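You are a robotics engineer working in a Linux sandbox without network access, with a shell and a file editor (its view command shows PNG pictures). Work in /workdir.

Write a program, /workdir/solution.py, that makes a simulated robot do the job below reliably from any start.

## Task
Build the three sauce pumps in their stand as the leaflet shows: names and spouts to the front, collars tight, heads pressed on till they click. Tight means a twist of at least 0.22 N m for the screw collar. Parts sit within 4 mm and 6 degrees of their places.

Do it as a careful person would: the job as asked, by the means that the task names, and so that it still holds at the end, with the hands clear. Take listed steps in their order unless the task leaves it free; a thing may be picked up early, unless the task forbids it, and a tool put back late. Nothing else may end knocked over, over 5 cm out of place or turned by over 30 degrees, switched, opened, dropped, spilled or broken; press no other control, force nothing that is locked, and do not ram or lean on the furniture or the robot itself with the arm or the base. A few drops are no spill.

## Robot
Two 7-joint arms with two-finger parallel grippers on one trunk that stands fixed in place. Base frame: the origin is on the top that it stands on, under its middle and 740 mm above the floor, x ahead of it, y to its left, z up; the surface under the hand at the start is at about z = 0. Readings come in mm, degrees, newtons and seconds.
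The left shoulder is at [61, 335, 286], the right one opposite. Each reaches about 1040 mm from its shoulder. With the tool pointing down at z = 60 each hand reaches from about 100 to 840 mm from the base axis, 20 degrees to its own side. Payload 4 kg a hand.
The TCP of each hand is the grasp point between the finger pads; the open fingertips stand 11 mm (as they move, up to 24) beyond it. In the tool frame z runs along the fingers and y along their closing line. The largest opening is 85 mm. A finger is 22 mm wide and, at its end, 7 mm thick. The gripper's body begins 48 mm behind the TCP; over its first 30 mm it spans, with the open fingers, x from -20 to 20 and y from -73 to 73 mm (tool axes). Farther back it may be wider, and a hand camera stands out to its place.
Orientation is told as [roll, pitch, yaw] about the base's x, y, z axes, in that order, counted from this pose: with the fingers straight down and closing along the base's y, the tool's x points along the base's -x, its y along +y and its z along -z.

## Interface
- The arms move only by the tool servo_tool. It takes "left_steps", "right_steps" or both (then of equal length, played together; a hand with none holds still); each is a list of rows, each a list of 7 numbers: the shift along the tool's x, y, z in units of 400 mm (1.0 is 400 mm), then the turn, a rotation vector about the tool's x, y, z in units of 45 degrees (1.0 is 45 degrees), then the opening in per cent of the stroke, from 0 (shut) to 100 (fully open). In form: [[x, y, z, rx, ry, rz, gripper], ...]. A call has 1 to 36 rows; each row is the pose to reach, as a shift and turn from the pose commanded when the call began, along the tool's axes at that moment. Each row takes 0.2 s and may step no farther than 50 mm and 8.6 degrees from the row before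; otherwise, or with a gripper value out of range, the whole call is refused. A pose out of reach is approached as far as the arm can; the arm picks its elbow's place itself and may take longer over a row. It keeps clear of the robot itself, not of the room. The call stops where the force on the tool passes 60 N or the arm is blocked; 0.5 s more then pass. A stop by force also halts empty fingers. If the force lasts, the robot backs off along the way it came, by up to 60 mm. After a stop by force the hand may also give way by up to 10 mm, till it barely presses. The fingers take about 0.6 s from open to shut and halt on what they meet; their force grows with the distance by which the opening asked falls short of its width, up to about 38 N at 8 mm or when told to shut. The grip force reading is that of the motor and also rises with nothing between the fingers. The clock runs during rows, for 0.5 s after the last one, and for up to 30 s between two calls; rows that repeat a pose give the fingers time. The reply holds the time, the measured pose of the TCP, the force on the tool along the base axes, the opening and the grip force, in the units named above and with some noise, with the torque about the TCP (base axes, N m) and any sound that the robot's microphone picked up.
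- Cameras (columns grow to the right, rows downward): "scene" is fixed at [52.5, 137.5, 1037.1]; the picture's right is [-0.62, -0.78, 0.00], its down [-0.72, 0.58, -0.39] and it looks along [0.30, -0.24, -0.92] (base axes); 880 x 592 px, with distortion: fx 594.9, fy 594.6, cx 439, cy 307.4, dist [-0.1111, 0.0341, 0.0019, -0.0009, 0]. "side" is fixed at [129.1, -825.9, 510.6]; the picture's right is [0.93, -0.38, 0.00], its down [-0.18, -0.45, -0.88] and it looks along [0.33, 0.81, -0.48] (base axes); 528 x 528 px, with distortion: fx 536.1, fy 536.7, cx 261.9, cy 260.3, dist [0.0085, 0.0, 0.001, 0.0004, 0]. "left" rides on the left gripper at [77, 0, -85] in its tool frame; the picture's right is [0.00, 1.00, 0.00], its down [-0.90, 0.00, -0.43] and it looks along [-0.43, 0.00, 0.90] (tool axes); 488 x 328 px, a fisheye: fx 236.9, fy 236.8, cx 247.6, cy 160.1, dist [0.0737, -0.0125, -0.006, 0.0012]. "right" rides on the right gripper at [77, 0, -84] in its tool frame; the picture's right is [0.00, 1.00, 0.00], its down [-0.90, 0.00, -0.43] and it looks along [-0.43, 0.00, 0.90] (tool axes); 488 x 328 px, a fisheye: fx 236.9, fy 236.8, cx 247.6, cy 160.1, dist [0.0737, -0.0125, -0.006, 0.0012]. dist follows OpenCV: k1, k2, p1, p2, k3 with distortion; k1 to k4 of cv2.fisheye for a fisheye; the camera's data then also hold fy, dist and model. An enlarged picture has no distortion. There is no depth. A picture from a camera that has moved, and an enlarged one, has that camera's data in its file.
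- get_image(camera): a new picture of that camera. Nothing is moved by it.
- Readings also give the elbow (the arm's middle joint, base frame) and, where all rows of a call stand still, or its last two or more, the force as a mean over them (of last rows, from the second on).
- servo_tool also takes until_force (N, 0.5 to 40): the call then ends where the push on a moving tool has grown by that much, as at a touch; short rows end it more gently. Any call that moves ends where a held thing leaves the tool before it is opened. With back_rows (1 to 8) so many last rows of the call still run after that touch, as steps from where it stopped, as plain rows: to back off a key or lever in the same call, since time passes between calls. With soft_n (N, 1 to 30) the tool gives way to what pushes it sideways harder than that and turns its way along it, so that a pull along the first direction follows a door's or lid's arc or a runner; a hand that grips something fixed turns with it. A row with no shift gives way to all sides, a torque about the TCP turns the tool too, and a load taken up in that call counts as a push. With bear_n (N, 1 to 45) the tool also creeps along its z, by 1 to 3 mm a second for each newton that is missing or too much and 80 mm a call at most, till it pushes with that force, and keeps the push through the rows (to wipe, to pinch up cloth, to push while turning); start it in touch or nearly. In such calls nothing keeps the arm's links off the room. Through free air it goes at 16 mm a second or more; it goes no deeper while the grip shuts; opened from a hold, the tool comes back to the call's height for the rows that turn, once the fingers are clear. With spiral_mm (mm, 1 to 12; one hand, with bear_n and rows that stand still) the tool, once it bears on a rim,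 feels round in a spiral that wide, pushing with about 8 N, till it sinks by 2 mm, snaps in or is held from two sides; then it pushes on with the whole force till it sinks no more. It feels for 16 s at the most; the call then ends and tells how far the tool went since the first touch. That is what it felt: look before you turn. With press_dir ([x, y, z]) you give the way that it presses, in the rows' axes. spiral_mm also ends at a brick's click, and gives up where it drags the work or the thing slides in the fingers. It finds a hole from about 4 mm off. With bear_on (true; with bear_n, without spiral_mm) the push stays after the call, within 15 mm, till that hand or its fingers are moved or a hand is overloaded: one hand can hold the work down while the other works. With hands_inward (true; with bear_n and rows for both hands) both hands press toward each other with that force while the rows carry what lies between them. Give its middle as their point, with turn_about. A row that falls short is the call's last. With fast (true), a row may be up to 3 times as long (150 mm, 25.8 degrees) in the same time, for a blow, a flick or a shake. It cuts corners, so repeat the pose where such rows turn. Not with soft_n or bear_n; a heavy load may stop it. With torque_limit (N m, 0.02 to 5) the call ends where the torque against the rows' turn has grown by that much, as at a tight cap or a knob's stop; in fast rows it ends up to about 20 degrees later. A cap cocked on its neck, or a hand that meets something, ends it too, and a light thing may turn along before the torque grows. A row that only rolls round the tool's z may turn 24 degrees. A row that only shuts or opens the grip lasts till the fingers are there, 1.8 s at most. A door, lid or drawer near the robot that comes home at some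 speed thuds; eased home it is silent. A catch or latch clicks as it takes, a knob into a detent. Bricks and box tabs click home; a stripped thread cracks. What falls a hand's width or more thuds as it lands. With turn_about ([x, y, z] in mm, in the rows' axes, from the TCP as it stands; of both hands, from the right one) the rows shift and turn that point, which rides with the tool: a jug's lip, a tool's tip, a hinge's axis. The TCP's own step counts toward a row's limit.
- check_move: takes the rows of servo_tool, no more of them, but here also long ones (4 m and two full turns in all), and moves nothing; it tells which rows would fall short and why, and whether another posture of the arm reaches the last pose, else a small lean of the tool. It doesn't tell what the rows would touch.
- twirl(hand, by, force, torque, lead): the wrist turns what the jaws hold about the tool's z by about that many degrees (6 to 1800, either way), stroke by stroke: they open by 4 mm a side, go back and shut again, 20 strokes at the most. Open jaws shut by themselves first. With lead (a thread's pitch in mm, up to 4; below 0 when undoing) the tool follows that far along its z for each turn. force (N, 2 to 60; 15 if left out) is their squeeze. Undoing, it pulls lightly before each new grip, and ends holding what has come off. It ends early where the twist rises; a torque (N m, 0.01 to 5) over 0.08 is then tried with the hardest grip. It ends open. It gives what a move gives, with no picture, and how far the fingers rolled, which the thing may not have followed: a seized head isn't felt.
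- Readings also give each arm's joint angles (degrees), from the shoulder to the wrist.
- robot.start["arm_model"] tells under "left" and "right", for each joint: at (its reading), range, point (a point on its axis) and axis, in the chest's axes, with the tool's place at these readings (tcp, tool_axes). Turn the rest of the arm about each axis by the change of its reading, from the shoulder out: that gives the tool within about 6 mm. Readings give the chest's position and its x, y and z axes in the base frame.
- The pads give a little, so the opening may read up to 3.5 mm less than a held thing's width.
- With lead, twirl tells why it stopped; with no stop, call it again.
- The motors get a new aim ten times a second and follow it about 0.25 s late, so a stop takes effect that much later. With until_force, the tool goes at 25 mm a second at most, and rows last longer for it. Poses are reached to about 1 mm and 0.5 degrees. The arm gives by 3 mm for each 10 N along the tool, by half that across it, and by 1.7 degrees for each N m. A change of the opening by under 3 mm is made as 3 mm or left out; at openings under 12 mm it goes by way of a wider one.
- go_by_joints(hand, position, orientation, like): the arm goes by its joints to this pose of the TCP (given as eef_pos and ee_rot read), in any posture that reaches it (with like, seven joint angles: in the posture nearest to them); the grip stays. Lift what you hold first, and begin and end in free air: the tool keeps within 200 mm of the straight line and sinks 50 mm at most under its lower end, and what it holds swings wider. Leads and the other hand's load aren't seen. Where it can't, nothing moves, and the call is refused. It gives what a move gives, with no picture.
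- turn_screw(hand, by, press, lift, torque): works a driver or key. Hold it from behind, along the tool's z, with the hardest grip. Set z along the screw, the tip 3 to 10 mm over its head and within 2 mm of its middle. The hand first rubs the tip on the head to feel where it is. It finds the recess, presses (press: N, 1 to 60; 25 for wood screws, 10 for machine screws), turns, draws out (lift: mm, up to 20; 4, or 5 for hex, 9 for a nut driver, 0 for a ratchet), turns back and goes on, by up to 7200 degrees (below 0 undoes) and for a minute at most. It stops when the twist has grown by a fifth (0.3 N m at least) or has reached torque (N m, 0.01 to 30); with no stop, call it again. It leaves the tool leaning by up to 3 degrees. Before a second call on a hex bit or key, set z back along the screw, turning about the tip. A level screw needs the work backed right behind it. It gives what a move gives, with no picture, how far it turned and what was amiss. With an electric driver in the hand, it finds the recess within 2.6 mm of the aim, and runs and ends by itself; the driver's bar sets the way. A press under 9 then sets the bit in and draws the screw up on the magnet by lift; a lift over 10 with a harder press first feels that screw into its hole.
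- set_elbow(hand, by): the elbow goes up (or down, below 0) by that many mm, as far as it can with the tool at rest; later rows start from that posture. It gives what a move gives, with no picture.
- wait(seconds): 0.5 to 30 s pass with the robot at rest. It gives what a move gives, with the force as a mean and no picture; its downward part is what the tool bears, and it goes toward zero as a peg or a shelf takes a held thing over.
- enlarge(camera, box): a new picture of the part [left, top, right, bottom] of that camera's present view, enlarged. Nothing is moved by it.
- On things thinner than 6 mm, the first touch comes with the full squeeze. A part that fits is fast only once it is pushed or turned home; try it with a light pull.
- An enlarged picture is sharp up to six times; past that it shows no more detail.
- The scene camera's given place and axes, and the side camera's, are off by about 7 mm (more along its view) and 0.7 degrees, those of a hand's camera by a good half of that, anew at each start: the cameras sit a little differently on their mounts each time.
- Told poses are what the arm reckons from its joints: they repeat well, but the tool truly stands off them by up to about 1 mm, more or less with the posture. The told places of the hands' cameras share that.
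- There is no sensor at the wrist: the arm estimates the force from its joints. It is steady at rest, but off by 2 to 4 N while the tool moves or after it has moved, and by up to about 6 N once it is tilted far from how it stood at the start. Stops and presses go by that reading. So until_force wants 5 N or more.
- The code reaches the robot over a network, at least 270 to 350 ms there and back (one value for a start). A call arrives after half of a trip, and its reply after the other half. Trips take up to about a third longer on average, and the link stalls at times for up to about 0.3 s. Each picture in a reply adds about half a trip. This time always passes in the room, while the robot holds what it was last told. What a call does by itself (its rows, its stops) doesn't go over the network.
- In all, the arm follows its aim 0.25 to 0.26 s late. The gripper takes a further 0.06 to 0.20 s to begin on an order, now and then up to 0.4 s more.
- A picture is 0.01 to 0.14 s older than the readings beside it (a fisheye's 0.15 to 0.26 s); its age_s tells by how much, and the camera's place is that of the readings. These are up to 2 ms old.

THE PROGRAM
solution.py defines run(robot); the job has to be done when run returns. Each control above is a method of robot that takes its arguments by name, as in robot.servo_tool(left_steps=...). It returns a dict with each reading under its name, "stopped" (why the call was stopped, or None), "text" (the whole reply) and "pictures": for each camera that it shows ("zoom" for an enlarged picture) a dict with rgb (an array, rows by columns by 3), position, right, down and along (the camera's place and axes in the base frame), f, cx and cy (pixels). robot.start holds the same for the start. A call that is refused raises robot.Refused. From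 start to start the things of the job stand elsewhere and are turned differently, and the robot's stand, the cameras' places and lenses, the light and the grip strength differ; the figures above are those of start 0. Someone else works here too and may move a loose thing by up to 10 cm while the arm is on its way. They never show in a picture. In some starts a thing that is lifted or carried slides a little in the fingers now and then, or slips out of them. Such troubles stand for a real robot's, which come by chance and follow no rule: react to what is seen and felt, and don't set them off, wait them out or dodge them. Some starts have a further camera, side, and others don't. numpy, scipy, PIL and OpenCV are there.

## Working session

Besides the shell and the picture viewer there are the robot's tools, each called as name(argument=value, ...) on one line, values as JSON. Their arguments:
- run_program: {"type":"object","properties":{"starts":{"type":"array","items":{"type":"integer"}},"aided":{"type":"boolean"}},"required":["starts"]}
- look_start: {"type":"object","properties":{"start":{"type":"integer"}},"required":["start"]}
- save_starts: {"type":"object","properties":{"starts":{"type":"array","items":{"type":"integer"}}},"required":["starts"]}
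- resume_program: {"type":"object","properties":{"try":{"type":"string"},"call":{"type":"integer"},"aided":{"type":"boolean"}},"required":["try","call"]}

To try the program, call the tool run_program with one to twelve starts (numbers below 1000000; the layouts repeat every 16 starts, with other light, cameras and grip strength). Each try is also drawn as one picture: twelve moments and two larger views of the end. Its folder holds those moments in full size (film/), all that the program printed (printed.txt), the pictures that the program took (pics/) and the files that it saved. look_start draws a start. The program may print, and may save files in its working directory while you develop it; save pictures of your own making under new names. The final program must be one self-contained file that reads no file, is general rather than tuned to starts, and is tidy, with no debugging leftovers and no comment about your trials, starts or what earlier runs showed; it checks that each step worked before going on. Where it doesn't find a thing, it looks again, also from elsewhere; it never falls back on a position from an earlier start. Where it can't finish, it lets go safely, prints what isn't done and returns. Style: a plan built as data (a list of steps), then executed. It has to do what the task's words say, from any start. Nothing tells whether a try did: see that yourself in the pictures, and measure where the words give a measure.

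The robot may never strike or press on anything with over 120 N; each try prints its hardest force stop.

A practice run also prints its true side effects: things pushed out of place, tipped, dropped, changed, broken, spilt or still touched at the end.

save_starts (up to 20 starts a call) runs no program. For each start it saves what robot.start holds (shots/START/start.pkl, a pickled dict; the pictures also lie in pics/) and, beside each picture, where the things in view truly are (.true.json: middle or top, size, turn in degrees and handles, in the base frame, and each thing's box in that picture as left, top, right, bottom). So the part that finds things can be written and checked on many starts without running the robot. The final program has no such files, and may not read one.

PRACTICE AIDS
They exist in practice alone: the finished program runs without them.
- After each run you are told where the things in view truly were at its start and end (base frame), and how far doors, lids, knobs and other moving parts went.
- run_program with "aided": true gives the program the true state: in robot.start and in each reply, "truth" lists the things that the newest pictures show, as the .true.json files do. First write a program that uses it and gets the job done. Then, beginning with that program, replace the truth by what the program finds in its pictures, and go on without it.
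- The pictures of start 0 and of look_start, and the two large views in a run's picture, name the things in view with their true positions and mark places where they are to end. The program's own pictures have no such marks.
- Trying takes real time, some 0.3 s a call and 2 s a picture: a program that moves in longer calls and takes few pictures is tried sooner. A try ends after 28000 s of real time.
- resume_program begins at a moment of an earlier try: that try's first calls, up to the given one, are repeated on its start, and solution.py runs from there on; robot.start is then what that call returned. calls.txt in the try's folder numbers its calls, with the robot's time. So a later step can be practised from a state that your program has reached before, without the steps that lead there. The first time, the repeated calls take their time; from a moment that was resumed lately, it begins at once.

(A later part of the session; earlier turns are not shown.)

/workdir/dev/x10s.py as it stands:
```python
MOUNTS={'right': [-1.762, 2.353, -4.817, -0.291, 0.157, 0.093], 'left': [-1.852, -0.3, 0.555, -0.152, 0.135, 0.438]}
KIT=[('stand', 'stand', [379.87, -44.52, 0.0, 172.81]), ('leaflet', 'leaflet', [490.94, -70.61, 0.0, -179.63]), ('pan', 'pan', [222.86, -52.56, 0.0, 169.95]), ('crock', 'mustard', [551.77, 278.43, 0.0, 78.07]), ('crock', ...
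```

View /workdir/dev/o.png

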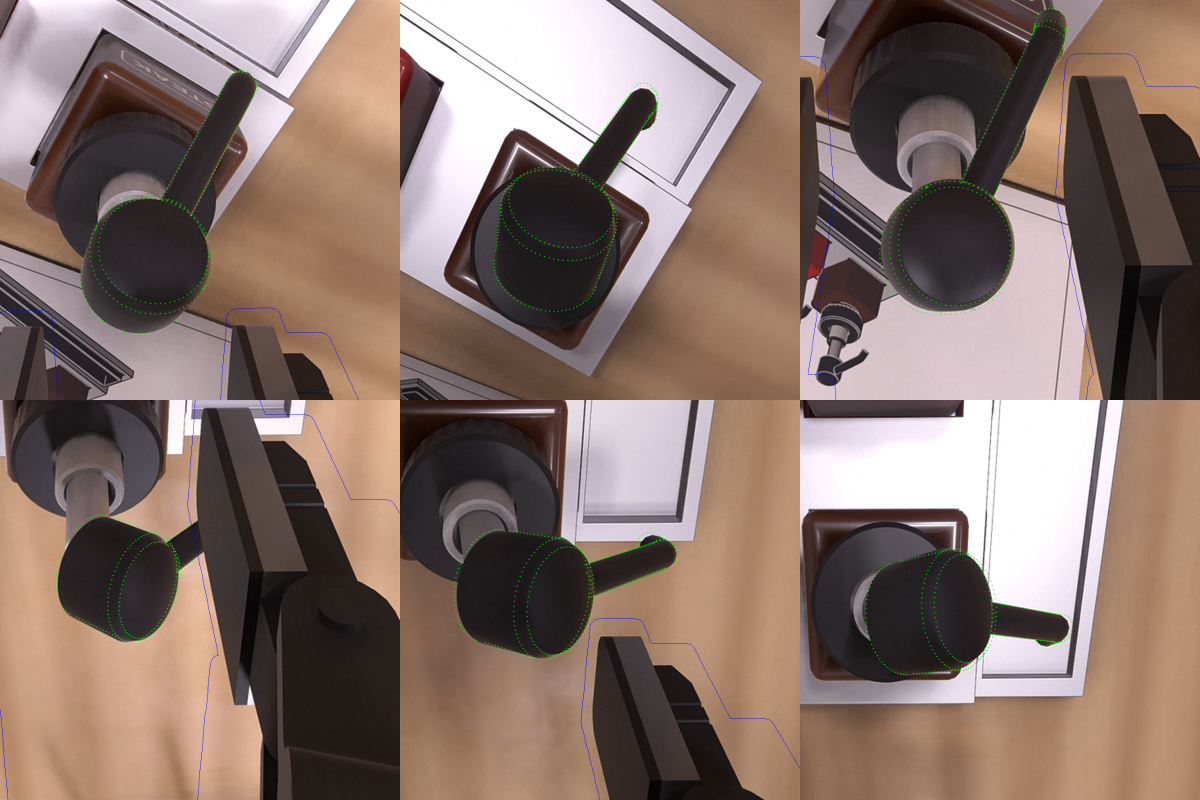

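```bash
cd /workdir && ls dev/src && wc -l dev/src/*.py && cat dev/mk.sh && cat dev/src/h_job.py
```

```text
a_geom.py
b_model.py
c_see.py
c_seek.py
c_sfind.py
d_kin.py
e_room.py
f_arm.py
g_hold.py
h_job.py
    67 dev/src/a_geom.py
   209 dev/src/b_model.py
   184 dev/src/c_see.py
    83 dev/src/c_seek.py
   208 dev/src/c_sfind.py
    70 dev/src/d_kin.py
   118 dev/src/e_room.py
   174 dev/src/f_arm.py
   146 dev/src/g_hold.py
   732 dev/src/h_job.py
  1991 total
cd /workdir && cat dev/src/*.py "$@" > solution.py && python3 -m py_compile solution.py && wc -l solution.py


# ------------------------------------------------------------------------------- the plan

@dataclass(frozen=True)
class Step:
    """One part of the leaflet: what it is, where it goes in the stand, and how it's made fast."""
    kind: str
    name: str
    pump: str
    place: tuple
    fastening: str = ""

    def __str__(self):
        return f"{self.pump} {self.kind}"


PUMPS = tuple(zip(SAUCES, (-PITCH, 0.0, PITCH)))
LAYERS = (("crock", ""), ("barrel", ""), ("collar", "screw"), ("plunger", "push"), ("head", "push"))
PLAN = [*(Step(kind, sauce if kind == "crock" else kind, sauce, (POCKET_X, y, HOLDS[kind].seat), fastening)
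          for kind, fastening in LAYERS for sauce, y in PUMPS),
        Step("pan", "pan", "drip", (RECESS_X, 0.0, RECESS_FLOOR))]

# How each kind of part can lie on the table or on other things, and how a head is let go to tip toward its foot.
RESTS = {"crock": (frame(), frame(z=28, pitch=90)),
         "barrel": (frame(), frame(z=3.9, pitch=78.2)),
         "collar": (frame(), frame(z=17, pitch=180), frame(z=23.6, pitch=90)),
         "plunger": (frame(), frame(z=6, pitch=90)),
         "head": (frame(), frame(z=13, roll=90) @ frame(yaw=-9), frame(z=13, roll=-90) @ frame(yaw=9),
                  frame(z=21, pitch=3.5, roll=180)),
         "pan": (frame(),)}
PROPPED = {"plunger": (frame(z=RACKED),),
           "crock": (frame(z=LEDGES[-1]), *(frame(z=3, pitch=pitch) @ frame(-28, 0, -62 * (pitch > 90))
                                            for pitch in (15, 30, 45, 60, 75, 105, 120)))}
TIPPED = {"head": (*(frame(z=19.5, roll=roll) @ frame(z=-13.8) for roll in both_ways(35, 125)),
                   *(frame(z=13, roll=90 * sign) @ frame(yaw=60 * sign) for sign in (1, -1)))}

# How a part can shift between the pads: degrees of freedom, slides, swings, and by how much its fit must be better.
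SLIPS = (((1, 2, 5), (0,), (0,), 0),
         ((0, 1, 2, 5), (0, -4, 4, -8, 8), (0,), 0.12),
         ((0, 1, 2, 4), (0, -6, 6), (0, -13, 13), 0.2))

GUIDES = {"barrel": "crock", "collar": "barrel", "plunger": "barrel", "head": "plunger"}
TIGHT_TORQUE, THREAD_PITCH = 0.3, 3.0
ASIDE, HEIGHT, ANGLE = 3.8, 2.8, 5.0  # how far a part may be from its seat
ATTEMPTS, SEEN, FAINTLY_SEEN = 8, 0.4, 0.32
PARKING = {"left": 42, "right": -45}
SURVEY = {"left": (-50, -20, 10), "right": (-75, -45, -15, 15, 45, 75)}
ORBIT = ((55, 150, 100), (100, 200, 130), (150, 150, -10), (-150, 220, 30), (-100, 150, 110), (-55, 220, 40))


# ------------------------------------------------------------------------------ the bench

class Bench:
    """The arms and what is known of the table: finding things and getting about."""

    def __init__(self, robot):
        self.arms = [Arm(robot, side) for side in ("left", "right")]
        self.kit, self.worktop = [], np.empty((0, 3))

    @property
    def stand(self):
        return self.kit[0]

    def room(self, *without):
        away = [*without, *(arm.load for arm in self.arms)]
        return Room([part for part in self.kit if part not in away], self.worktop)

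    def park(self, arm):
        goal = around(arm.side, PARKING[arm.side], 420, 320)
        if norm((arm.pose - goal)[:3, 3]) > 20:
            arm.travel(goal, self.room())

    def go(self, arm, goal):
        for other in self.arms:
            if other is not arm:
                self.park(other)
        arm.travel(goal, self.room())

    def vantages(self, arm, poses):
        """Those of some tool poses that are clear and easy to take, with their costs; earlier ones cost less."""
        room, body = self.room(), arm.body
        costs = [strain(arm.side, pose, body, room) + 4 * rank if room.gap(moved(pose, body)) >= 8 else np.inf
                 for rank, pose in enumerate(poses)]
        return [(cost, arm, pose) for cost, pose in zip(costs, poses) if cost < 65]

    def take(self, vantages):
        """Goes to the best of some vantages that can be reached; returns the arm that did, if any."""
        for _, arm, pose in sorted(vantages, key=lambda vantage: vantage[0])[:3]:
            with suppress(Blocked):
                self.go(arm, pose)
                return arm
        return None

    def hover(self, spot, heights, turns, back=0.0):
        """Takes an open hand over a spot, or as near to it as is easy; returns the arm that got there, if any."""
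        arm = min(self.arms, key=lambda arm: norm(spot[:2] - SHOULDER[arm.side][:2]))
        arm.opening = STROKE
        for shift in (0, 70, -70, 140):
            bearing, radius = polar(arm.side, frame(spot[0] + shift, spot[1]) @ DOWN)[:2]
            poses = [around(arm.side, bearing, np.clip(radius, 290, 600), height, turn) @ frame(back)
                     for height in heights for turn in turns]
            if self.take(self.vantages(arm, poses)):
                return arm
        return None

    def peek(self, arm, tool, height):
        """Goes over a tool pose, set back so that the camera looks straight at what lies under it."""
        room = self.room()
        poses = [raised(tool, height) @ frame(height * max(-tool[2, 0], 0) - back) for back in (60, 45, 25, 0)]
        poses = [raised(pose, max(room.lift(moved(pose, arm.body)), 0)) for pose in poses]
        if not self.take(self.vantages(arm, poses)):
            self.go(arm, poses[-1])

    def confront(self, arm, pose):
        """Goes where the camera looks at a thing from its front; tells whether it got there."""
        poses = [pose @ frame(yaw=skew) @ frame(out, 0, height, 180) @ DOWN
                 for out, height in ((70, 110), (30, 120), (60, 180), (-5, 140)) for skew in (0, 30, -30)]
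        return self.take(self.vantages(arm, poses)) is not None

    def scan(self, radius=420):
        """Views of the whole table from high above."""
        views = []
        for arm in self.arms:
            for bearing in SURVEY[arm.side]:
                with suppress(Blocked):
                    self.go(arm, around(arm.side, bearing, radius, 320))
                    views += [arm.picture([30, 0, 260, 230]), arm.picture([228, 0, 458, 230])]
        return views

    def orbit(self, arm, centre):
        """Views of one spot from all round it."""
        bearing, views = polar(arm.side, frame(*centre) @ DOWN)[0], []
        for turn, height, back in ORBIT:
            poses = [frame(*centre, height + extra, bearing + turn) @ frame(-back) @ DOWN for extra in (0, 40, 80)]
            if self.take(self.vantages(arm, poses)):
                views += [arm.look(moved(frame(*centre), rod(radius, 0, 20).cloud(30))) for radius in (150, 55)]
        return views

    def survey(self):
        """Finds the kit, and on the way how each camera sits on its hand."""
        for arm in self.arms:
            arm.straighten()
        for radius in (420, 340, 500):
            scanned = self.scan(radius)
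            stand = find_stand(scanned)
            if stand.score > 0.22:
                break
        else:
            raise Setback("the stand is nowhere to be seen")
        self.kit, views = [stand, find_leaflet(stand, scanned)], []
        for arm in sorted(self.arms, key=lambda arm: norm(SHOULDER[arm.side] - stand.pose[:3, 3])):
            spoke = stand.pose[:2, 3] - [20, 0] - SHOULDER[arm.side][:2]
            centre = SHOULDER[arm.side][:2] + spoke * min(1, 540 / norm(spoke))
            close = self.orbit(arm, centre)
            marks = sorted((part for part in self.kit if part.kind not in ("leaflet", "plunger")),
                           key=lambda part: norm(part.pose[:2, 3] - centre))
            calibrate(arm.mount, marks[:3], close)
            views += close + [view for view in scanned if view.mount is arm.mount]
            self.kit = find_kit(stand, views)
            fit([part for part in self.kit if part.kind not in ("leaflet", "plunger")],
                [view for view in views if view.mount is arm.mount], self.kit[1:2], (2, 1.5, 1), mount=arm.mount)
            fit(self.kit[:1] + self.kit[2:], views, self.kit[1:2], (2, 1.5, 1))
        self.worktop = np.vstack([part.cloud(100) for part in self.kit])

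    def refit(self, part, views, spread=3.0, doubt=0.11):
        """Corrects a part's pose from close views; tells whether they show it. A tilt must fit better by doubt."""
        others = [other for other in self.kit if other is not part]
        found = best_fit(part, views, others, [start for pose in look_alikes(part) for start in near(pose, spread)])
        if part.kind in ROUND:
            found = best_fit(part, views, others, [found.pose, *all_near(part.pose, 3.6)], reaches=(1.5, 1, 1))
        if part.kind == "pan":
            error = lengthwise_error(found, views, others)
            found = best_fit(part, views, others, [found.pose @ frame(0, error)]) if error else found
        if len(views) > 1:
            overlap = lambda copy: sum(copy.share_in(other) for other in others)
            fits_in = lambda copy: overlap(copy) < 2 * overlap(part) + 0.2
            higher = best_fit(part, views, others, [raised(found.pose, z) for z in (0, 4, -4)], fits_in,
                              freedom=UPRIGHT)
            askew = best_fit(part, views, others, tilted(found.pose), fits_in,
                             freedom=FREE, reaches=(6, 4, 2.5, 1.5, 1, 1))
            found = max((found, 0), (higher, 0.05), (askew, doubt), key=lambda pair: pair[0].score - pair[1])[0]
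        seen = found.score > (FAINTLY_SEEN if is_faint(part) else SEEN)
        if seen:
            part.pose, part.score = found.pose, found.score
        return seen

    def lose(self, part, reason):
        part.score, part.misses = 0, (*part.misses, part.pose)
        raise Setback(reason)

    def seek(self, part, *places):
        """Finds a lost part, which may also be at one of some places."""
        last, doubtful = part.pose, (*places, *part.misses)
        for finds in self.sightings(part, places):
            finds.sort(key=lambda found: 0.25 * sum(norm((found.pose - pose)[:3, 3]) < 8 for pose in doubtful)
                       - found.score)
            for found in finds[:4]:
                part.pose = found.pose
                views = self.close_views(part)
                self.refit(part, views, 5)
                rolled = find_rolled(part, views, self.kit, self.room(part))
                if rolled.score > max(part.score, SEEN) + 0.05:
                    part.pose, part.score = rolled.pose, rolled.score
                if part.score:
                    return
            part.pose = last
        raise Setback("it is nowhere to be seen")

    def sightings(self, part, places):
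        """What may be a lost part: first round its last place, then on the stand, then on the whole table."""
        known, room = [other for other in self.kit if other is not part], self.room(part)
        rests = RESTS[part.kind] + PROPPED.get(part.kind, ())

        def lying(centre, half, rests):
            sweep = Sweep(views, centre, half, STOCK[part.kind].cell)
            return [found for found in find(part.kind, sweep, known, rests) if found.name == part.name]

        views = self.overview(part.pose[:2, 3])
        yield [*find_at(part, views, known, [part.pose, *places]), *lying(part.pose[:2, 3], 170, rests),
               *find_fallen(part, views, known, room)]
        views += self.overview(self.stand.pose[:2, 3])
        ledges = [raised(rest, level) for level in LEDGES for rest in RESTS[part.kind]]
        yield [found for found in lying(self.stand.pose[:2, 3], 160, ledges) if room.bears(found)]
        views += self.scan(460)
        yield lying(self.stand.pose[:2, 3], 540, rests)

    def close_views(self, part):
        """Views of a part from two sides."""
        middle = part.cloud(100).mean(0)
        arms = (self.hover(middle, middle[2] + np.array([100, 150, 220]), turns, 45)
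                for turns in ((50, 20, -60), (130, 160, 90)))
        return [arm.look(part.cloud(100)) for arm in arms if arm]

    def neighbours(self, part, reach):
        """The other parts that lie loose on the table within some reach of a part."""
        return [other for other in self.kit
                if other is not part and other.kind in HOLDS and other.cloud(8)[:, 2].min() < 3.5
                and norm(other.cloud(8)[:, None, :2] - part.cloud(8)[:, :2], axis=2).min() < reach]

    def take_stock(self, part):
        """Looks whether the parts round one still lie as they did; tells whether any was found elsewhere."""
        strays = [other for other in self.neighbours(part, 130) if not self.refit(other, self.close_views(other), 5)]
        for other in strays:
            other.score = 0
            with suppress(Setback):
                self.seek(other)
        return any(other.score for other in strays)

    def seek_stand(self):
        """Finds the stand anew, and with it what has been built in it."""
        views = self.overview(self.stand.pose[:2, 3])
        built = [part for part in self.kit[1:] if part.kind in HOLDS and part.pose[2, 3] > 4
                 and norm((part.pose - self.stand.pose)[:2, 3]) < 110]
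        starts = [self.stand.pose, find_stand(views, self.stand.pose[:2, 3], 280).pose]
        found = best_fit(self.stand, views, [], starts, reaches=(6, 4, 2, 1.5, 1))
        for part in [*built, self.stand]:
            part.pose = found.pose @ inv(self.stand.pose) @ part.pose
        self.stand.score = found.score

    def overview(self, spot):
        """Views of a spot and its surroundings from three sides."""
        arms = (self.hover(spot, (230, 320), (turn,)) for turn in (50, 130, -90))
        return [arm.picture(box) for arm in arms if arm for box in ([40, 0, 280, 240], [208, 0, 448, 240])]

    def find_name(self, crock):
        """Looks at a crock's faces and turns its frame so that x points out of the one with the name."""
        arms = sorted(self.arms, key=lambda arm: abs(norm(crock.pose[:2, 3] - SHOULDER[arm.side][:2]) - 430))
        strokes = np.full(4, np.nan)
        for arm in arms:
            arm.opening = STROKE
            faces = {quarter: crock.pose @ frame(yaw=90 * quarter) for quarter in np.flatnonzero(np.isnan(strokes))}
            for quarter in sorted(faces, key=lambda q: polar(arm.side, faces[q] @ frame(70, 0, 100, 180) @ DOWN)[5]):
                if self.confront(arm, faces[quarter]):
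                    view = arm.look(crock.cloud(100))
                    if not self.refit(crock, [view]):
                        self.lose(crock, "it is not where it was")
< truncated lines 301-442 >
...the growing pumps would hem in to open table, while that is easy."""
        poses, later = {part: part.pose for part in self.kit}, {}
        for step in PLAN:
            part = self.part_for(step)
            if step.kind == "head" and part.score:
                later[part] = self.outlook(part, part.pose, lambda part: alike("head", self.seat(step)))
            part.pose = self.seat(step)
        for part in self.kit:
            part.pose = poses.get(part, self.stand.pose)
        for part in later:
            if later[part] > 15 + self.outlook(part, part.pose, self.upright_places):
                self.persist("moving a head aside", self.move_aside, part)

    def upright_places(self, part):
        return self.free_places(part, [frame()])

    def move_aside(self, part):
        self.let_go()
        if part.score == 0:
            self.seek(part)
        self.carry(part, self.handy_way(part, self.upright_places))

    def stand_up(self, part):
        """Sets a part that has fallen over on its foot again."""
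        if lean_of(part.pose) > 8:
            self.carry(part, self.handy_way(part, self.upright_places))

    def handy_way(self, part, goals_of):
        """The best way to one of a part's goals; if there is none, it is freed or laid down anew till there is."""
        for _ in range(6):
            way = self.passable(part, self.ways(part, goals_of(part)))
            if way:
                return way
            self.worktop = np.vstack([self.worktop, part.cloud(100)])  # where it lies is known ground
            tipped = [pose for pose in TIPPED.get(part.kind, ()) if lean_of(pose) < lean_of(part.pose) - 30]
            places = self.free_places(part, [*RESTS[part.kind], *tipped])
            ways = self.ways(part, places, *(hold for kind, hold in MAKESHIFTS if kind == part.kind))
            distinct = {id(way.goal): way for way in reversed(ways)}.values()
            ways = sorted(distinct, key=lambda way: way.cost + self.outlook(part, way.goal, goals_of))
            way = self.passable(part, ways)
            if way:
                self.carry(part, way)
            elif not (self.take_stock(part) or self.clear_round(part)):
                self.nudge(part)
            if part.score == 0:
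                self.seek(part)
        raise Setback("it does not come to lie handily")

    def clear_round(self, part):
        """Carries off a part that crowds this one; tells whether there was one."""
        for other in self.neighbours(part, 25):
            way = self.passable(other, self.ways(other, self.free_places(other, RESTS[other.kind])))
            if way:
                self.carry(other, way)
                return True
        return False

    def nudge(self, part):
        """Slides a part that no hand can grip toward open table, with the shut fingertips."""
        before, after, part.score = self.room(), self.room(part), 0
        options = [(cost, arm, start, end) for arm in self.arms
                   for cost, start, end in pushes(arm.side, part, before, after) if cost < np.inf]
        if not options:
            raise Setback("no hand can take it as it lies")
        _, arm, start, end = min(options, key=lambda option: option[0])
        arm.open(0)
        self.go(arm, raised(start, 45))
        arm.align(start, 20)
        if arm.lower(start) < 2.5:
            arm.line(end, 5, until_force=10)
            part.pose = frame(*(arm.pose - start)[:2, 3]) @ part.pose
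        arm.shift([0, 0, 50])
        arm.opening = STROKE

    def outlook(self, part, pose, goals_of):
        """The cost of carrying a part to one of its goals from another pose."""
        here, part.pose = part.pose, pose
        ways = self.ways(part, goals_of(part))
        part.pose = here
        return ways[0].cost if ways else 1000 + 5 * lean_of(pose)

    def pick(self, part, way):
        arm, grasp, before = way.arm, way.grasp, part.pose
        self.tried.append((arm, part.pose @ grasp))
        arm.opening = way.opening
        self.peek(arm, part.pose @ grasp, 60)
        views = [arm.look(part.cloud(100))]
        seen = self.refit(part, views, 5)
        if seen:
            arm.travel(raised(part.pose @ grasp, 45), self.room(part))
            views.append(arm.look(part.cloud(100)))
        if not (seen and self.refit(part, views)):
            self.tried.pop()
            self.lose(part, "it is not where it was")
        if norm(motion_of(inv(before) @ part.pose)) > 9:
            self.tried.pop()
            raise Setback("it lies otherwise than it seemed")
        tool, part.tone = part.pose @ grasp, tint(part, views, self.kit)
        arm.align(tool, 16)
        if arm.lower(tool) < 2.5:
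            arm.open(0)
            if max(way.width - 3.5, 1) < arm.width < way.width + 3.5:
                error = (inv(tool) @ arm.pose)[:3, 3]
                arm.load, arm.grasp = part, grasp @ frame(error[0], 0, error[2])
                part.pose = arm.pose @ inv(arm.grasp)
                return self.draw_out(arm)
            arm.open(way.opening)
        arm.shift([0, 0, 50])
        self.take_stock(part)
        raise Setback("the fingers did not close on it")

    # Setting down

    def set_in(self, step, arm, turn):
        hold, guide = HOLDS[step.kind], self.guide(step)
        tool = lambda back=0.0: self.seat(step) @ frame(back) @ turn @ arm.grasp
        left = lambda: (arm.pose - tool())[2, 3]
        for trial in range(3):
            self.peek(arm, tool(hold.run_up), hold.clear)
            view = arm.look(guide.cloud(100))
            if not self.refit(guide, [view], 2) and view.shows(guide.cloud(6), [arm.load]).mean() > 0.2:
                self.stand.score = 0
                raise Setback(f"the {guide.kind} is not where it was")
            arm.travel(raised(tool(hold.run_up), hold.clear + 4), self.room())
            self.mend_grasp(arm, 0.4 if trial else 1)
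            arm.align(tool(), hold.entry + 2)
            arm.lower(tool(), 3)
            if step.fastening == "push" and left() < hold.entry + 3:
                self.start_push(step, arm, tool())
            elif left() > hold.snag and not self.mend_grasp(arm):
                arm.feel_round()
            if left() < hold.loose:
                return self.release(arm, raised(self.seat(step) @ turn, max(left(), 0)))
            print(f"{step}: it stops {left():.0f} mm over its seat")
            arm.shift([0, 0, hold.clear - left()])
            self.draw_out(arm)
        raise Setback("it does not go in")

    def draw_out(self, arm):
        """Takes a held pan that lies under the spouts out to the front, where it can be lifted."""
        hold, points = HOLDS[arm.load.kind], moved(inv(self.stand.pose @ frame(RECESS_X)), arm.load.cloud(100))
        if hold.run_up and (np.abs(points.mean(0)[:2]) < (45, 230)).all():
            arm.shift([0, 0, max(hold.seat + hold.entry + 16 - points[:, 2].min(), 0)])
            arm.shift(self.stand.pose[:3, 0] * max(hold.run_up - 18 - points[:, 0].min(), 0))

    def start_push(self, step, arm, tool):
        """Presses a held part in. If it gives no way to a light push, it may stand on the rim."""
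        left, clicked = arm.press(tool, 24)
        if not clicked and left > HOLDS[step.kind].perch:
            arm.feel_round()
        if not clicked and left > 1.5:
            clicked = arm.press(tool, 45)[1]
        if clicked:
            self.fast.add(step)

    def mend_grasp(self, arm, caution=1.0):
        """Looks whether the load has sunk, slid or swung between the pads, and allows for that."""
        part, closing = arm.load, arm.pose[:3, 1]
        pads = frame(*moved(arm.pose, np.array([0, 0, fingertip(arm.width) - 8])),
                     yaw=np.degrees(np.arctan2(-closing[0], closing[1])))
        corners = part.cloud(100)
        view = arm.look(np.vstack([corners, corners - [0, 0, SLIDE]]))
        best, deepest = replace(part, score=-1), int(corners[:, 2].max() - pads[2, 3]) + 10
        for freedom, slides, swings, doubt in SLIPS:
            starts = [pads @ frame(slide, 0, -sink, pitch=swing) @ inv(pads) @ part.pose
                      for sink, slide, swing in itertools.product(range(0, deepest, 3), slides, swings)]
            found = best_fit(part, [view], [], starts, freedom=freedom, axes=pads, reaches=(3, 2, 1.5, 1, 1),
                             allowed=lambda copy: (copy.cloud(100) - corners).mean(0)[2] < 6)
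            best = max(best, replace(found, score=found.score - doubt), key=lambda copy: copy.score)
        slid = norm(best.cloud(100) - corners, axis=1).max() > caution * HOLDS[part.kind].blur
        if slid:
            part.pose, arm.grasp = best.pose, inv(best.pose) @ arm.pose
        return slid

    def put_down(self, arm, goal):
        self.go(arm, raised(goal @ arm.grasp, SLIDE + 14))
        self.mend_grasp(arm)
        arm.align(goal @ arm.grasp, 6)
        arm.lower(goal @ arm.grasp, 2)
        part = arm.load
        self.release(arm, goal)
        if abs(arm.pose[2, 1]) > 0.5:
            arm.line(arm.pose @ frame(z=-25))
        if abs(arm.pose[2, 1]) > 0.5 or (part.kind in TIPPED and lean_of(goal) > 8):
            part.score = 0
        arm.shift([0, 0, 45])

    def release(self, arm, resting):
        arm.load.pose, arm.load = resting, None
        arm.open(arm.width + 9)

    def let_go(self):
        """Sets what a hand still holds down on the table."""
        for arm in (arm for arm in self.arms if arm.load is not None):
            room, hand = self.room(), cloud_of(gripper(round(arm.width + 8)), 10)
            places = sorted(self.free_places(arm.load, RESTS[arm.load.kind]), key=lambda goal: (
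                strain(arm.side, goal @ arm.grasp, hand, room) + lean_of(goal)
                + arm.distance(goal @ arm.grasp) / 20))
            for goal in places[:12:3]:
                with suppress(Blocked):
                    self.put_down(arm, goal)
                    break
            else:
                raise Setback("there is no way to put it down")

    # Making fast

    def upright_tool(self, step, height, opening, turns=ALL_ROUND):
        """An arm and its tool pose straight over a step's seat, as near as may be to how it stands."""
        room, hand, ways = self.room(self.parts[step]), cloud_of(gripper(round(opening)), 10), []
        for arm, turn in itertools.product(self.arms, turns):
            tool = self.seat(step) @ frame(z=height, yaw=turn) @ DOWN
            change = motion_of(inv(arm.pose) @ tool)
            ways.append((strain(arm.side, tool, hand, room, 30) + norm(change[:3]) / 20 + norm(change[3:]) / 10,
                         arm, tool))
        cost, arm, tool = min(ways, key=lambda way: way[0])
        if cost == np.inf:
            raise Setback("no hand can get at it")
        return arm, tool

    def screw(self, step):
        hold, collar = HOLDS["collar"], self.parts[step]
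        arm, tool = self.upright_tool(step, hold.lowest + fingertip(hold.width), hold.width + 12)
        tool = raised(tool, np.clip(self.misfit(step)[1], 0, hold.perch))
        arm.opening = hold.width + 12
        if arm.distance(tool) > 12:
            self.go(arm, raised(tool, 40))
        arm.line(tool, 5, until_force=8)
        arm.line(tool)
        for _ in range(3):
            stopped = arm.call("twirl", hand=arm.side, by=900, force=20, torque=TIGHT_TORQUE, lead=THREAD_PITCH)
            arm.opening = arm.width
            if stopped:
                break
        collar.pose = self.seat(step)
        if "torque" not in (stopped or ""):
            raise Setback(f"it does not come tight: {stopped}")

    def push(self, step):
        """Presses a part home with the shut fingertips."""
        hold = HOLDS[step.kind]
        arm, tool = self.upright_tool(step, hold.height + fingertip(0), 0)
        self.go(arm, raised(tool, hold.perch + 18))
        arm.open(0)
        arm.align(tool, hold.perch + 4)
        arm.lower(tool, 3)
        left = arm.press(tool, 50)[0]
        arm.shift([0, 0, 25])
        arm.opening = STROKE / 2
        self.parts[step].pose[2, 3] = step.place[2] + max(left, 0)
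        if left > 2:
            self.settle(step)
            raise Setback(f"it stays {left:.0f} mm from home")

    def true_up(self, step):
        """Grips a head as it sits on its pump, and turns it till it is upright with its spout to the front."""
        hold, head, seat = HOLDS["head"], self.parts[step], self.seat(step)
        height, opening, askew = hold.lowest + fingertip(hold.width), hold.width + 12, yaw_of(inv(seat) @ head.pose)
        arm, tool = self.upright_tool(step, height, opening, (askew, askew + 180))
        grasp, arm.opening = inv(seat @ frame(yaw=askew)) @ tool, opening
        self.go(arm, raised(head.pose @ grasp, 30))
        arm.align(head.pose @ grasp, 4)
        arm.lower(head.pose @ grasp)
        arm.open(0)
        head.pose = frame(*head.pose[:3, 3], yaw_of(seat))
        arm.line(head.pose @ grasp)
        arm.open(opening)

    # Checking

    def measure(self, step):
        """Looks at a part from two places; returns its misfit. The pan's height shows only from the front."""
        part = self.parts[step]
        arm, tool = self.upright_tool(step, max(HOLDS[step.kind].height, 150 * (step.kind == "pan")) + 40, 60)
        if step.kind != "pan" or not self.confront(arm, self.seat(step)):
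            self.go(arm, tool)
        views = [arm.look(part.cloud(100))]
        self.peek(arm, tool, 20)
        views.append(arm.look(part.cloud(100)))
        seen = self.refit(part, views, doubt=0) if step.kind == "head" else self.refit(part, views)
        if not seen or (step.kind == "pan" and tint(part, views)[0] > STOCK["pan"].light[1]):
            self.lose(part, "it is not seen in its place")
        return self.misfit(step)

    def settle(self, step):
        """Measures a part, and trues up a head that sits askew on its pump; returns the misfit that is left."""
        misfit = self.measure(step)
        for _ in range(2):
            if step.kind == "head" and self.is_in(step) and misfit[2] > 3:
                self.true_up(step)
                misfit = self.measure(step)
        return misfit

    def check(self, step):
        aside, height, angle = self.settle(step)
        if height > HEIGHT:
            self.fast.discard(step)
        if aside > ASIDE or abs(height) > HEIGHT or angle > ANGLE:
            raise Setback(f"it sits {aside:.0f} mm aside, {height:.0f} mm high and {angle:.0f} degrees off")

    def withdraw(self):
        self.let_go()
        for arm in self.arms:
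            self.park(arm)


def run(robot):
    job, todo = Job(robot), list(PLAN)
    if job.persist("finding the kit", job.survey):
        job.make_room()
        while todo and job.persist(todo[0], job.attempt, todo[0]):
            todo.pop(0)
    job.persist("clearing the hands", job.withdraw)
    print("Not done: " + ", ".join(map(str, todo)) if todo else "All three pumps are built.")
```

```bash
cd /workdir && cat dev/log.py dev/x10s.py | cut -c1-200 | head -80; echo ------; cat dev/x10.py | cut -c1-200; echo -----; cat dev/t126.py; echo ----; cat dev/t127.py
```

```text
# ---- DEV LOGGING
import pickle, time, builtins, traceback
LOG=open('log.txt','w'); T0=time.time()
def log(*a): builtins.print(*a,file=LOG,flush=True)
def print(*a): builtins.print(*a); log('!!',*a)
np.set_printoptions(precision=1,suppress=True,linewidth=200)
TRUTH=[[]]; OUT=[]; STACK=[]; NC=[0]
KN={'pump stand':'stand','pump barrel':'barrel','pump plunger':'plunger','screw collar':'collar','pump head':'head','drip pan':'pan'}
def tr(part):
    c=[t for t in TRUTH[0] or [] if KN.get(t['name'],'crock')==part.kind]
    if not c: return ''
    mid=moved(part.pose,np.array({'head':[24,0,10.5]}.get(part.kind,[0,0,part.cloud(100)[:,2].max()*0+max(s.z1 for s in part.solids)/2])))
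    t=min(c,key=lambda t:norm(np.array(t['centre'])-mid))
    return ' | true-est %s dyaw %.0f tilt %s z %s'%(np.array(t['centre'])-mid,wrap(t['yaw']-90-yaw_of(part.pose)),t['tilt'],t['foot_top_z'])
def pp(p): return '%s %s yaw %.1f lean %.1f sc %.2f'%(p.name,p.pose[:3,3],yaw_of(p.pose),lean_of(p.pose),p.score)+tr(p)
_call=Arm.call
def call(s,control,**k):
    NC[0]+=1
    r=_call(s,control,**k); rows=k.get(s.side+'_steps')
    log('   #%d'%NC[0],s.side[0],'/'.join(STACK[-2:]),control[:5],len(rows) if rows else '',{a:b for a,b in k.items() if 'steps' not in a and a!='hand'} or '','t %.0f'%s.readings['t'],s.reading('eef_p
    ex=[l for l in s.readings['text'].split('\n') if not l.startswith(('left_','right_','t:','chest','truth','stopped in')) and 'joints allow' not in l and not l.endswith('as the arm can: row 1')]
    if ex: log('        ',str(ex)[:400])
    return r
Arm.call=call
def picture(s,box):
    NC[0]+=1
    r=s.robot.enlarge(camera=s.side,box=[int(v) for v in box]); p=r['pictures']['zoom']; TRUTH[0]=r.get('truth')
    q=dict(p); q['rgb']=cv2.imencode('.jpg',p['rgb'],[1,97,cv2.IMWRITE_JPEG_SAMPLING_FACTOR,cv2.IMWRITE_JPEG_SAMPLING_FACTOR_444])[1]
    OUT.append(dict(n=NC[0],tag='/'.join(STACK),side=s.side,pic=q,tool=s.pose,width=s.width,truth=r.get('truth'),mount=s.mount.copy(),kit=[(p.kind,p.name,p.pose.copy()) for p in JOB[0].kit]))
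    log('   #%d'%NC[0],'picture',len(OUT)-1,'f %.0f'%p['f'])
    return View(p,s.mount,s.pose,s.width)
Arm.picture=picture
JOB=[None]
_si=Setback.__init__
def si(s,*a): _si(s,*a); log('  setback',*a)
Setback.__init__=si
def wrapm(cls,name,after=None):
    f=getattr(cls,name)
    def g(s,*a,**k):
        STACK.append(name)
        if cls is not Arm: JOB[0]=s
        try: r=f(s,*a,**k)
        finally: STACK.pop()
        if after: after(s,r,*a)
        return r
    setattr(cls,name,g)
def a_survey(s,r):
    TRUTH[0]=s.arms[0].robot.start.get('truth')
    for a in s.arms: log('mount',a.side,motion_of(a.mount).round(2).tolist())
    for p in s.kit: log('kit',pp(p))
wrapm(Bench,'survey',a_survey)
wrapm(Bench,'refit',lambda s,r,p,v,*a:log('  refit',(STACK or [''])[-1],len(v),r,pp(p)))
wrapm(Bench,'seek',lambda s,r,p,*a:log('  seek',pp(p)))
wrapm(Bench,'find_name',lambda s,r,p:log('  named',r,pp(p)))
_fr=find_rolled
def find_rolled(*a):
    r=_fr(*a); log('  rolled',pp(r)); return r
_let=lettering
def lettering(*a):
    r=_let(*a); log('  strokes %.3f'%r); return r
wrapm(Job,'handy_way',lambda s,r,p,g:log('  way',r.arm.side,'cost %.0f lean %.0f turn %.0f'%(r.cost,180-lean_of(r.grasp),yaw_of(r.grasp@DOWN))))
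wrapm(Job,'check',lambda s,r,st:log('  misfit',np.array(s.misfit(st))))
for n in ('orbit','scan','peek','overview','park','close_views','take_stock'): wrapm(Bench,n)
for n in ('pick','set_in','put_down','screw','push','true_up','nudge','clear_round'): wrapm(Job,n)
wrapm(Job,'mend_grasp',lambda s,r,a,*k:log('  inhand',r,pp(a.load)))
for n in ('align','straighten'): wrapm(Arm,n)
for n in ('lower','press'): wrapm(Arm,n,lambda s,r,*a:log('  ->',r))
_perf=Job.persist
def perf(s,title,*a):
    log('==== STEP',title,'real %.0f'%(time.time()-T0)); return _perf(s,title,*a)
Job.persist=perf
_run=_first=run
def run(robot):
    try: _run(robot)
    except Exception: print(traceback.format_exc())
    import resource; log('end real %.0f cpu %.0f mem %d'%(time.time()-T0,time.process_time(),resource.getrusage(0).ru_maxrss//1024))
    pickle.dump(dict(views=OUT,truth=robot.start.get('truth')),open('data.pkl','wb'))
MOUNTS={'right': [-1.762, 2.353, -4.817, -0.291, 0.157, 0.093], 'left': [-1.852, -0.3, 0.555, -0.152, 0.135, 0.438]}
------
def resumed(robot):
    robot.start['pictures']={s:robot.get_image(camera=s)['pictures'][s] for s in ('left','right')}
    job=Job(robot); JOB[0]=job
    job.kit=[Part(k,frame(*v),0.5,n) for k,n,v in KIT]; job.worktop=np.vstack([p.cloud(100) for p in job.kit])
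    job.stand.pose[0,3]+=1
    for a in job.arms: a.mount[:]=twist(MOUNTS[a.side]); a.opening=min(a.width,STROKE); log(a.side,a.reading('eef_pos'),a.reading('ee_rot'),a.width)
    for s in PLAN[:13]: job.part_for(s).pose=job.seat(s)
    return job
def _run(robot):
    job=resumed(robot); s=PLAN[12]; job.parts[s].pose[2,3]+=3
    try: print('before',job.measure(s),pp(job.parts[s]))
    except Setback as e: print(e)
    arm=job.arms[0]
    for yaw in (0,90):
        if job.confront(arm,raised(job.seat(s),-30)@frame(yaw=yaw)): arm.look(job.parts[s].cloud(100))
    job.parts[s].pose=job.seat(s); job.parts[s].score=0.5
    globals()['ATTEMPTS']=4
    print('RESULT',job.persist(s,job.attempt,s))
    job.persist('end',job.withdraw)
-----
from off import *
vs=load2('047_start164'); rng=np.random.default_rng(0); ims=[]
for pair in ((0,1,2,3),(4,5)):
    views=[mk(vs[i]) for i in pair]; kit=views[0].kit
    part=max((p for p in kit if p.kind=='head'),key=lambda p:p.pose[2,3]); part.pose[2,3]=130
    res=[]
    for i in range(60):
        st=part.pose@twist(rng.normal([3,0,2,0,32,0],[4,1,3,3,10,3]))
        res.append(best_fit(part,views,kit,[st],freedom=FREE,reaches=(6,4,2.5,1.5,1,1)))
    res.sort(key=lambda f:-f.score)
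    for f in res[:12:2]: print(pair,pp(f),motion_of(inv(part.pose)@f.pose))
    ims+=[cv2.resize(draw(v,[res[0]]),(400,400),interpolation=cv2.INTER_AREA) for v in views]
mont(ims,'o.png',3)
----
from t90 import *
import off
w=int(sys.argv[1])
for layout in range(w,16,2):
    j=FJ(layout); out=[]
    def carry(part,way,j=j): out.append('carry(l%.0f w%.0f c%.0f)'%(180-lean_of(way.grasp),way.width,way.cost)); part.pose=way.goal
    j.carry=carry; j.make_room(); out.append('|')
    for s in PLAN:
        p=j.target=j.part_for(s)
        if s.kind=='head' or (out[0]!='|' and s.kind!='plunger'):
            try:
                way=j.handy_way(p,lambda p:alike(p.kind,j.seat(s)))
                if s.kind=='head' or way.cost>55: out.append('%s l%.0f c%.0f'%(s.kind,180-lean_of(way.grasp),way.cost))
            except Setback as e: out.append('FAIL %s %s'%(s,e))
        p.pose=j.seat(s)
    print(layout,out,j.acts,flush=True)
```

```bash
cd /workdir && sed -n 298,445p dev/src/h_job.py
```

```text
class Job(Bench):
    """Carries out the plan."""

    def __init__(self, robot):
        super().__init__(robot)
        self.parts, self.named, self.fast, self.tried = {}, set(), set(), []

    def persist(self, title, action, *arguments):
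        """Does something, with fresh attempts after setbacks; tells whether it is done."""
        self.tried = []
        for _ in range(ATTEMPTS):
            try:
                action(*arguments)
                return True
            except Setback as setback:
                print(f"{title}: {setback}")
        return False

    def attempt(self, step):
        part = self.part_for(step)
        self.let_go()
        if self.stand.score == 0:
            self.seek_stand()
        if part.score == 0:
            self.seek(part, raised(self.seat(step), HOLDS[part.kind].perch))
            self.named.discard(part)
            self.fast.discard(step)
        if part.kind == "crock" and part not in self.named:
            self.stand_up(part)
            if not self.find_name(part):
                self.move_aside(part)
                raise Setback("its name can't be made out where it stood")
            self.named.add(part)
        if step not in self.fast and not self.is_in(step):
            way = self.handy_way(part, lambda part: alike(part.kind, self.seat(step)))
            self.pick(part, way)
            self.set_in(step, way.arm, inv(self.seat(step)) @ way.goal)
        if step.fastening and step not in self.fast:
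            getattr(self, step.fastening)(step)
            self.fast.add(step)
        self.check(step)

    def part_for(self, step):
        if step not in self.parts:
            spare = [part for part in self.kit if part.name == step.name and part not in self.parts.values()]
            if not spare:
                spare = [Part(step.kind, self.stand.pose.copy(), name=step.name)]
                self.kit += spare
            self.parts[step] = min(spare, key=lambda part: norm((part.pose - self.stand.pose)[:2, 3]))
        return self.parts[step]

    def guide(self, step):
        """The part that takes this step's part."""
        return next((part for other, part in self.parts.items()
                     if (other.pump, other.kind) == (step.pump, GUIDES.get(step.kind))), self.stand)

    def seat(self, step):
        """Where a step's part belongs: in the stand, on the axis of the part that takes it."""
        pose, guide = self.stand.pose @ frame(*step.place), self.guide(step)
        if guide is not self.stand:
            pose[:2, 3] = moved(guide.pose, np.array([0, 0, max(solid.z1 for solid in guide.solids)]))[:2]
        return pose

    def misfit(self, step):
        """How far a step's part is from its seat: sideways, in height, and by angle."""
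        seats = alike(step.kind, self.seat(step)) + alike(step.kind, self.stand.pose @ frame(*step.place))
        error = min((motion_of(inv(seat) @ self.parts[step].pose) for seat in seats), key=norm)
        return norm(error[:2]), error[2], norm(error[3:6 if SYMMETRY[step.kind] else 5])

    def is_in(self, step):
        aside, height, angle = self.misfit(step)
        straight = lean_of(self.parts[step].pose) < 10 if step.kind == "head" else angle < ANGLE
        return aside < ASIDE and height < HOLDS[step.kind].perch + HEIGHT and straight

    # Picking up

    def ways(self, part, goals, *makeshifts):
        """The ways to carry a part to one of some goals, the best first."""
        room, ways = self.room(part), []
        for arm, hold in itertools.product(self.arms, (HOLDS[part.kind], *makeshifts)):
            idle = norm((arm.pose - self.stand.pose)[:2, 3]) / 100
            for cost, opening, grasp, goal in transfers(arm.side, part, hold, goals, room):
                again = sum(other is arm and np.trace((part.pose @ grasp)[:3, :3].T @ tool[:3, :3]) > 2.6
                            for other, tool in self.tried)
                ways.append(Way(cost + idle + 25 * again, arm, hold.width, opening, grasp, goal))
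        return sorted(ways, key=lambda way: way.cost)

    def passable(self, part, ways):
        """The first of some ways on which the arm has room to carry the part, if there is one."""
        room = self.room(part)
        for way in ways[:30]:
            body = np.vstack([cloud_of(gripper(round(way.width)), 12),
                              moved(inv(way.grasp), cloud_of(part.solids, 12))])
            goal = raised(way.goal @ way.grasp, HOLDS[part.kind].clear + 4)
            if route(way.arm.side, part.pose @ way.grasp, goal, room, body, SLIDE, 0, CARRYING_STEP):
                return way
        return None

    def free_places(self, part, rests):
        """Poses for a part on open table, within easy reach of an arm."""
        room, places = self.room(part), []
        spots = np.array(list(itertools.product(range(180, 520, 20), range(-760, 400, 20))), float)
        reach = np.array([np.abs(norm(spots - SHOULDER[arm.side][:2], axis=1) - 420) for arm in self.arms])
        merit = (np.minimum(room.space(spots), 130) - 0.25 * reach.min(0)
                 - 0.05 * norm(spots - part.pose[:2, 3], axis=1))
        for _ in range(3):
            spot = spots[np.argmax(merit)]
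            merit[norm(spots - spot, axis=1) < 80] = -np.inf
            for rest, yaw in itertools.product(rests, range(0, 360, 30)):
                middle = replace(part, pose=rest).cloud(100).mean(0)
                place = frame(*spot, yaw=yaw) @ frame(*-middle[:2]) @ rest
                if room.gap(replace(part, pose=place).cloud(8) * [1, 1, 0] + [0, 0, 2]) >= 8:
                    places.append(place)
        return places

    def carry(self, part, way):
        self.pick(part, way)
        self.put_down(way.arm, way.goal)

    def make_room(self):
        """Moves the heads that the growing pumps would hem in to open table, while that is easy."""
        poses, later = {part: part.pose for part in self.kit}, {}
        for step in PLAN:
            part = self.part_for(step)
            if step.kind == "head" and part.score:
                later[part] = self.outlook(part, part.pose, lambda part: alike("head", self.seat(step)))
            part.pose = self.seat(step)
        for part in self.kit:
            part.pose = poses.get(part, self.stand.pose)
        for part in later:
            if later[part] > 15 + self.outlook(part, part.pose, self.upright_places):
                self.persist("moving a head aside", self.move_aside, part)

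    def upright_places(self, part):
        return self.free_places(part, [frame()])

    def move_aside(self, part):
        self.let_go()
        if part.score == 0:
            self.seek(part)
        self.carry(part, self.handy_way(part, self.upright_places))

    def stand_up(self, part):
        """Sets a part that has fallen over on its foot again."""
        if lean_of(part.pose) > 8:
            self.carry(part, self.handy_way(part, self.upright_places))
```

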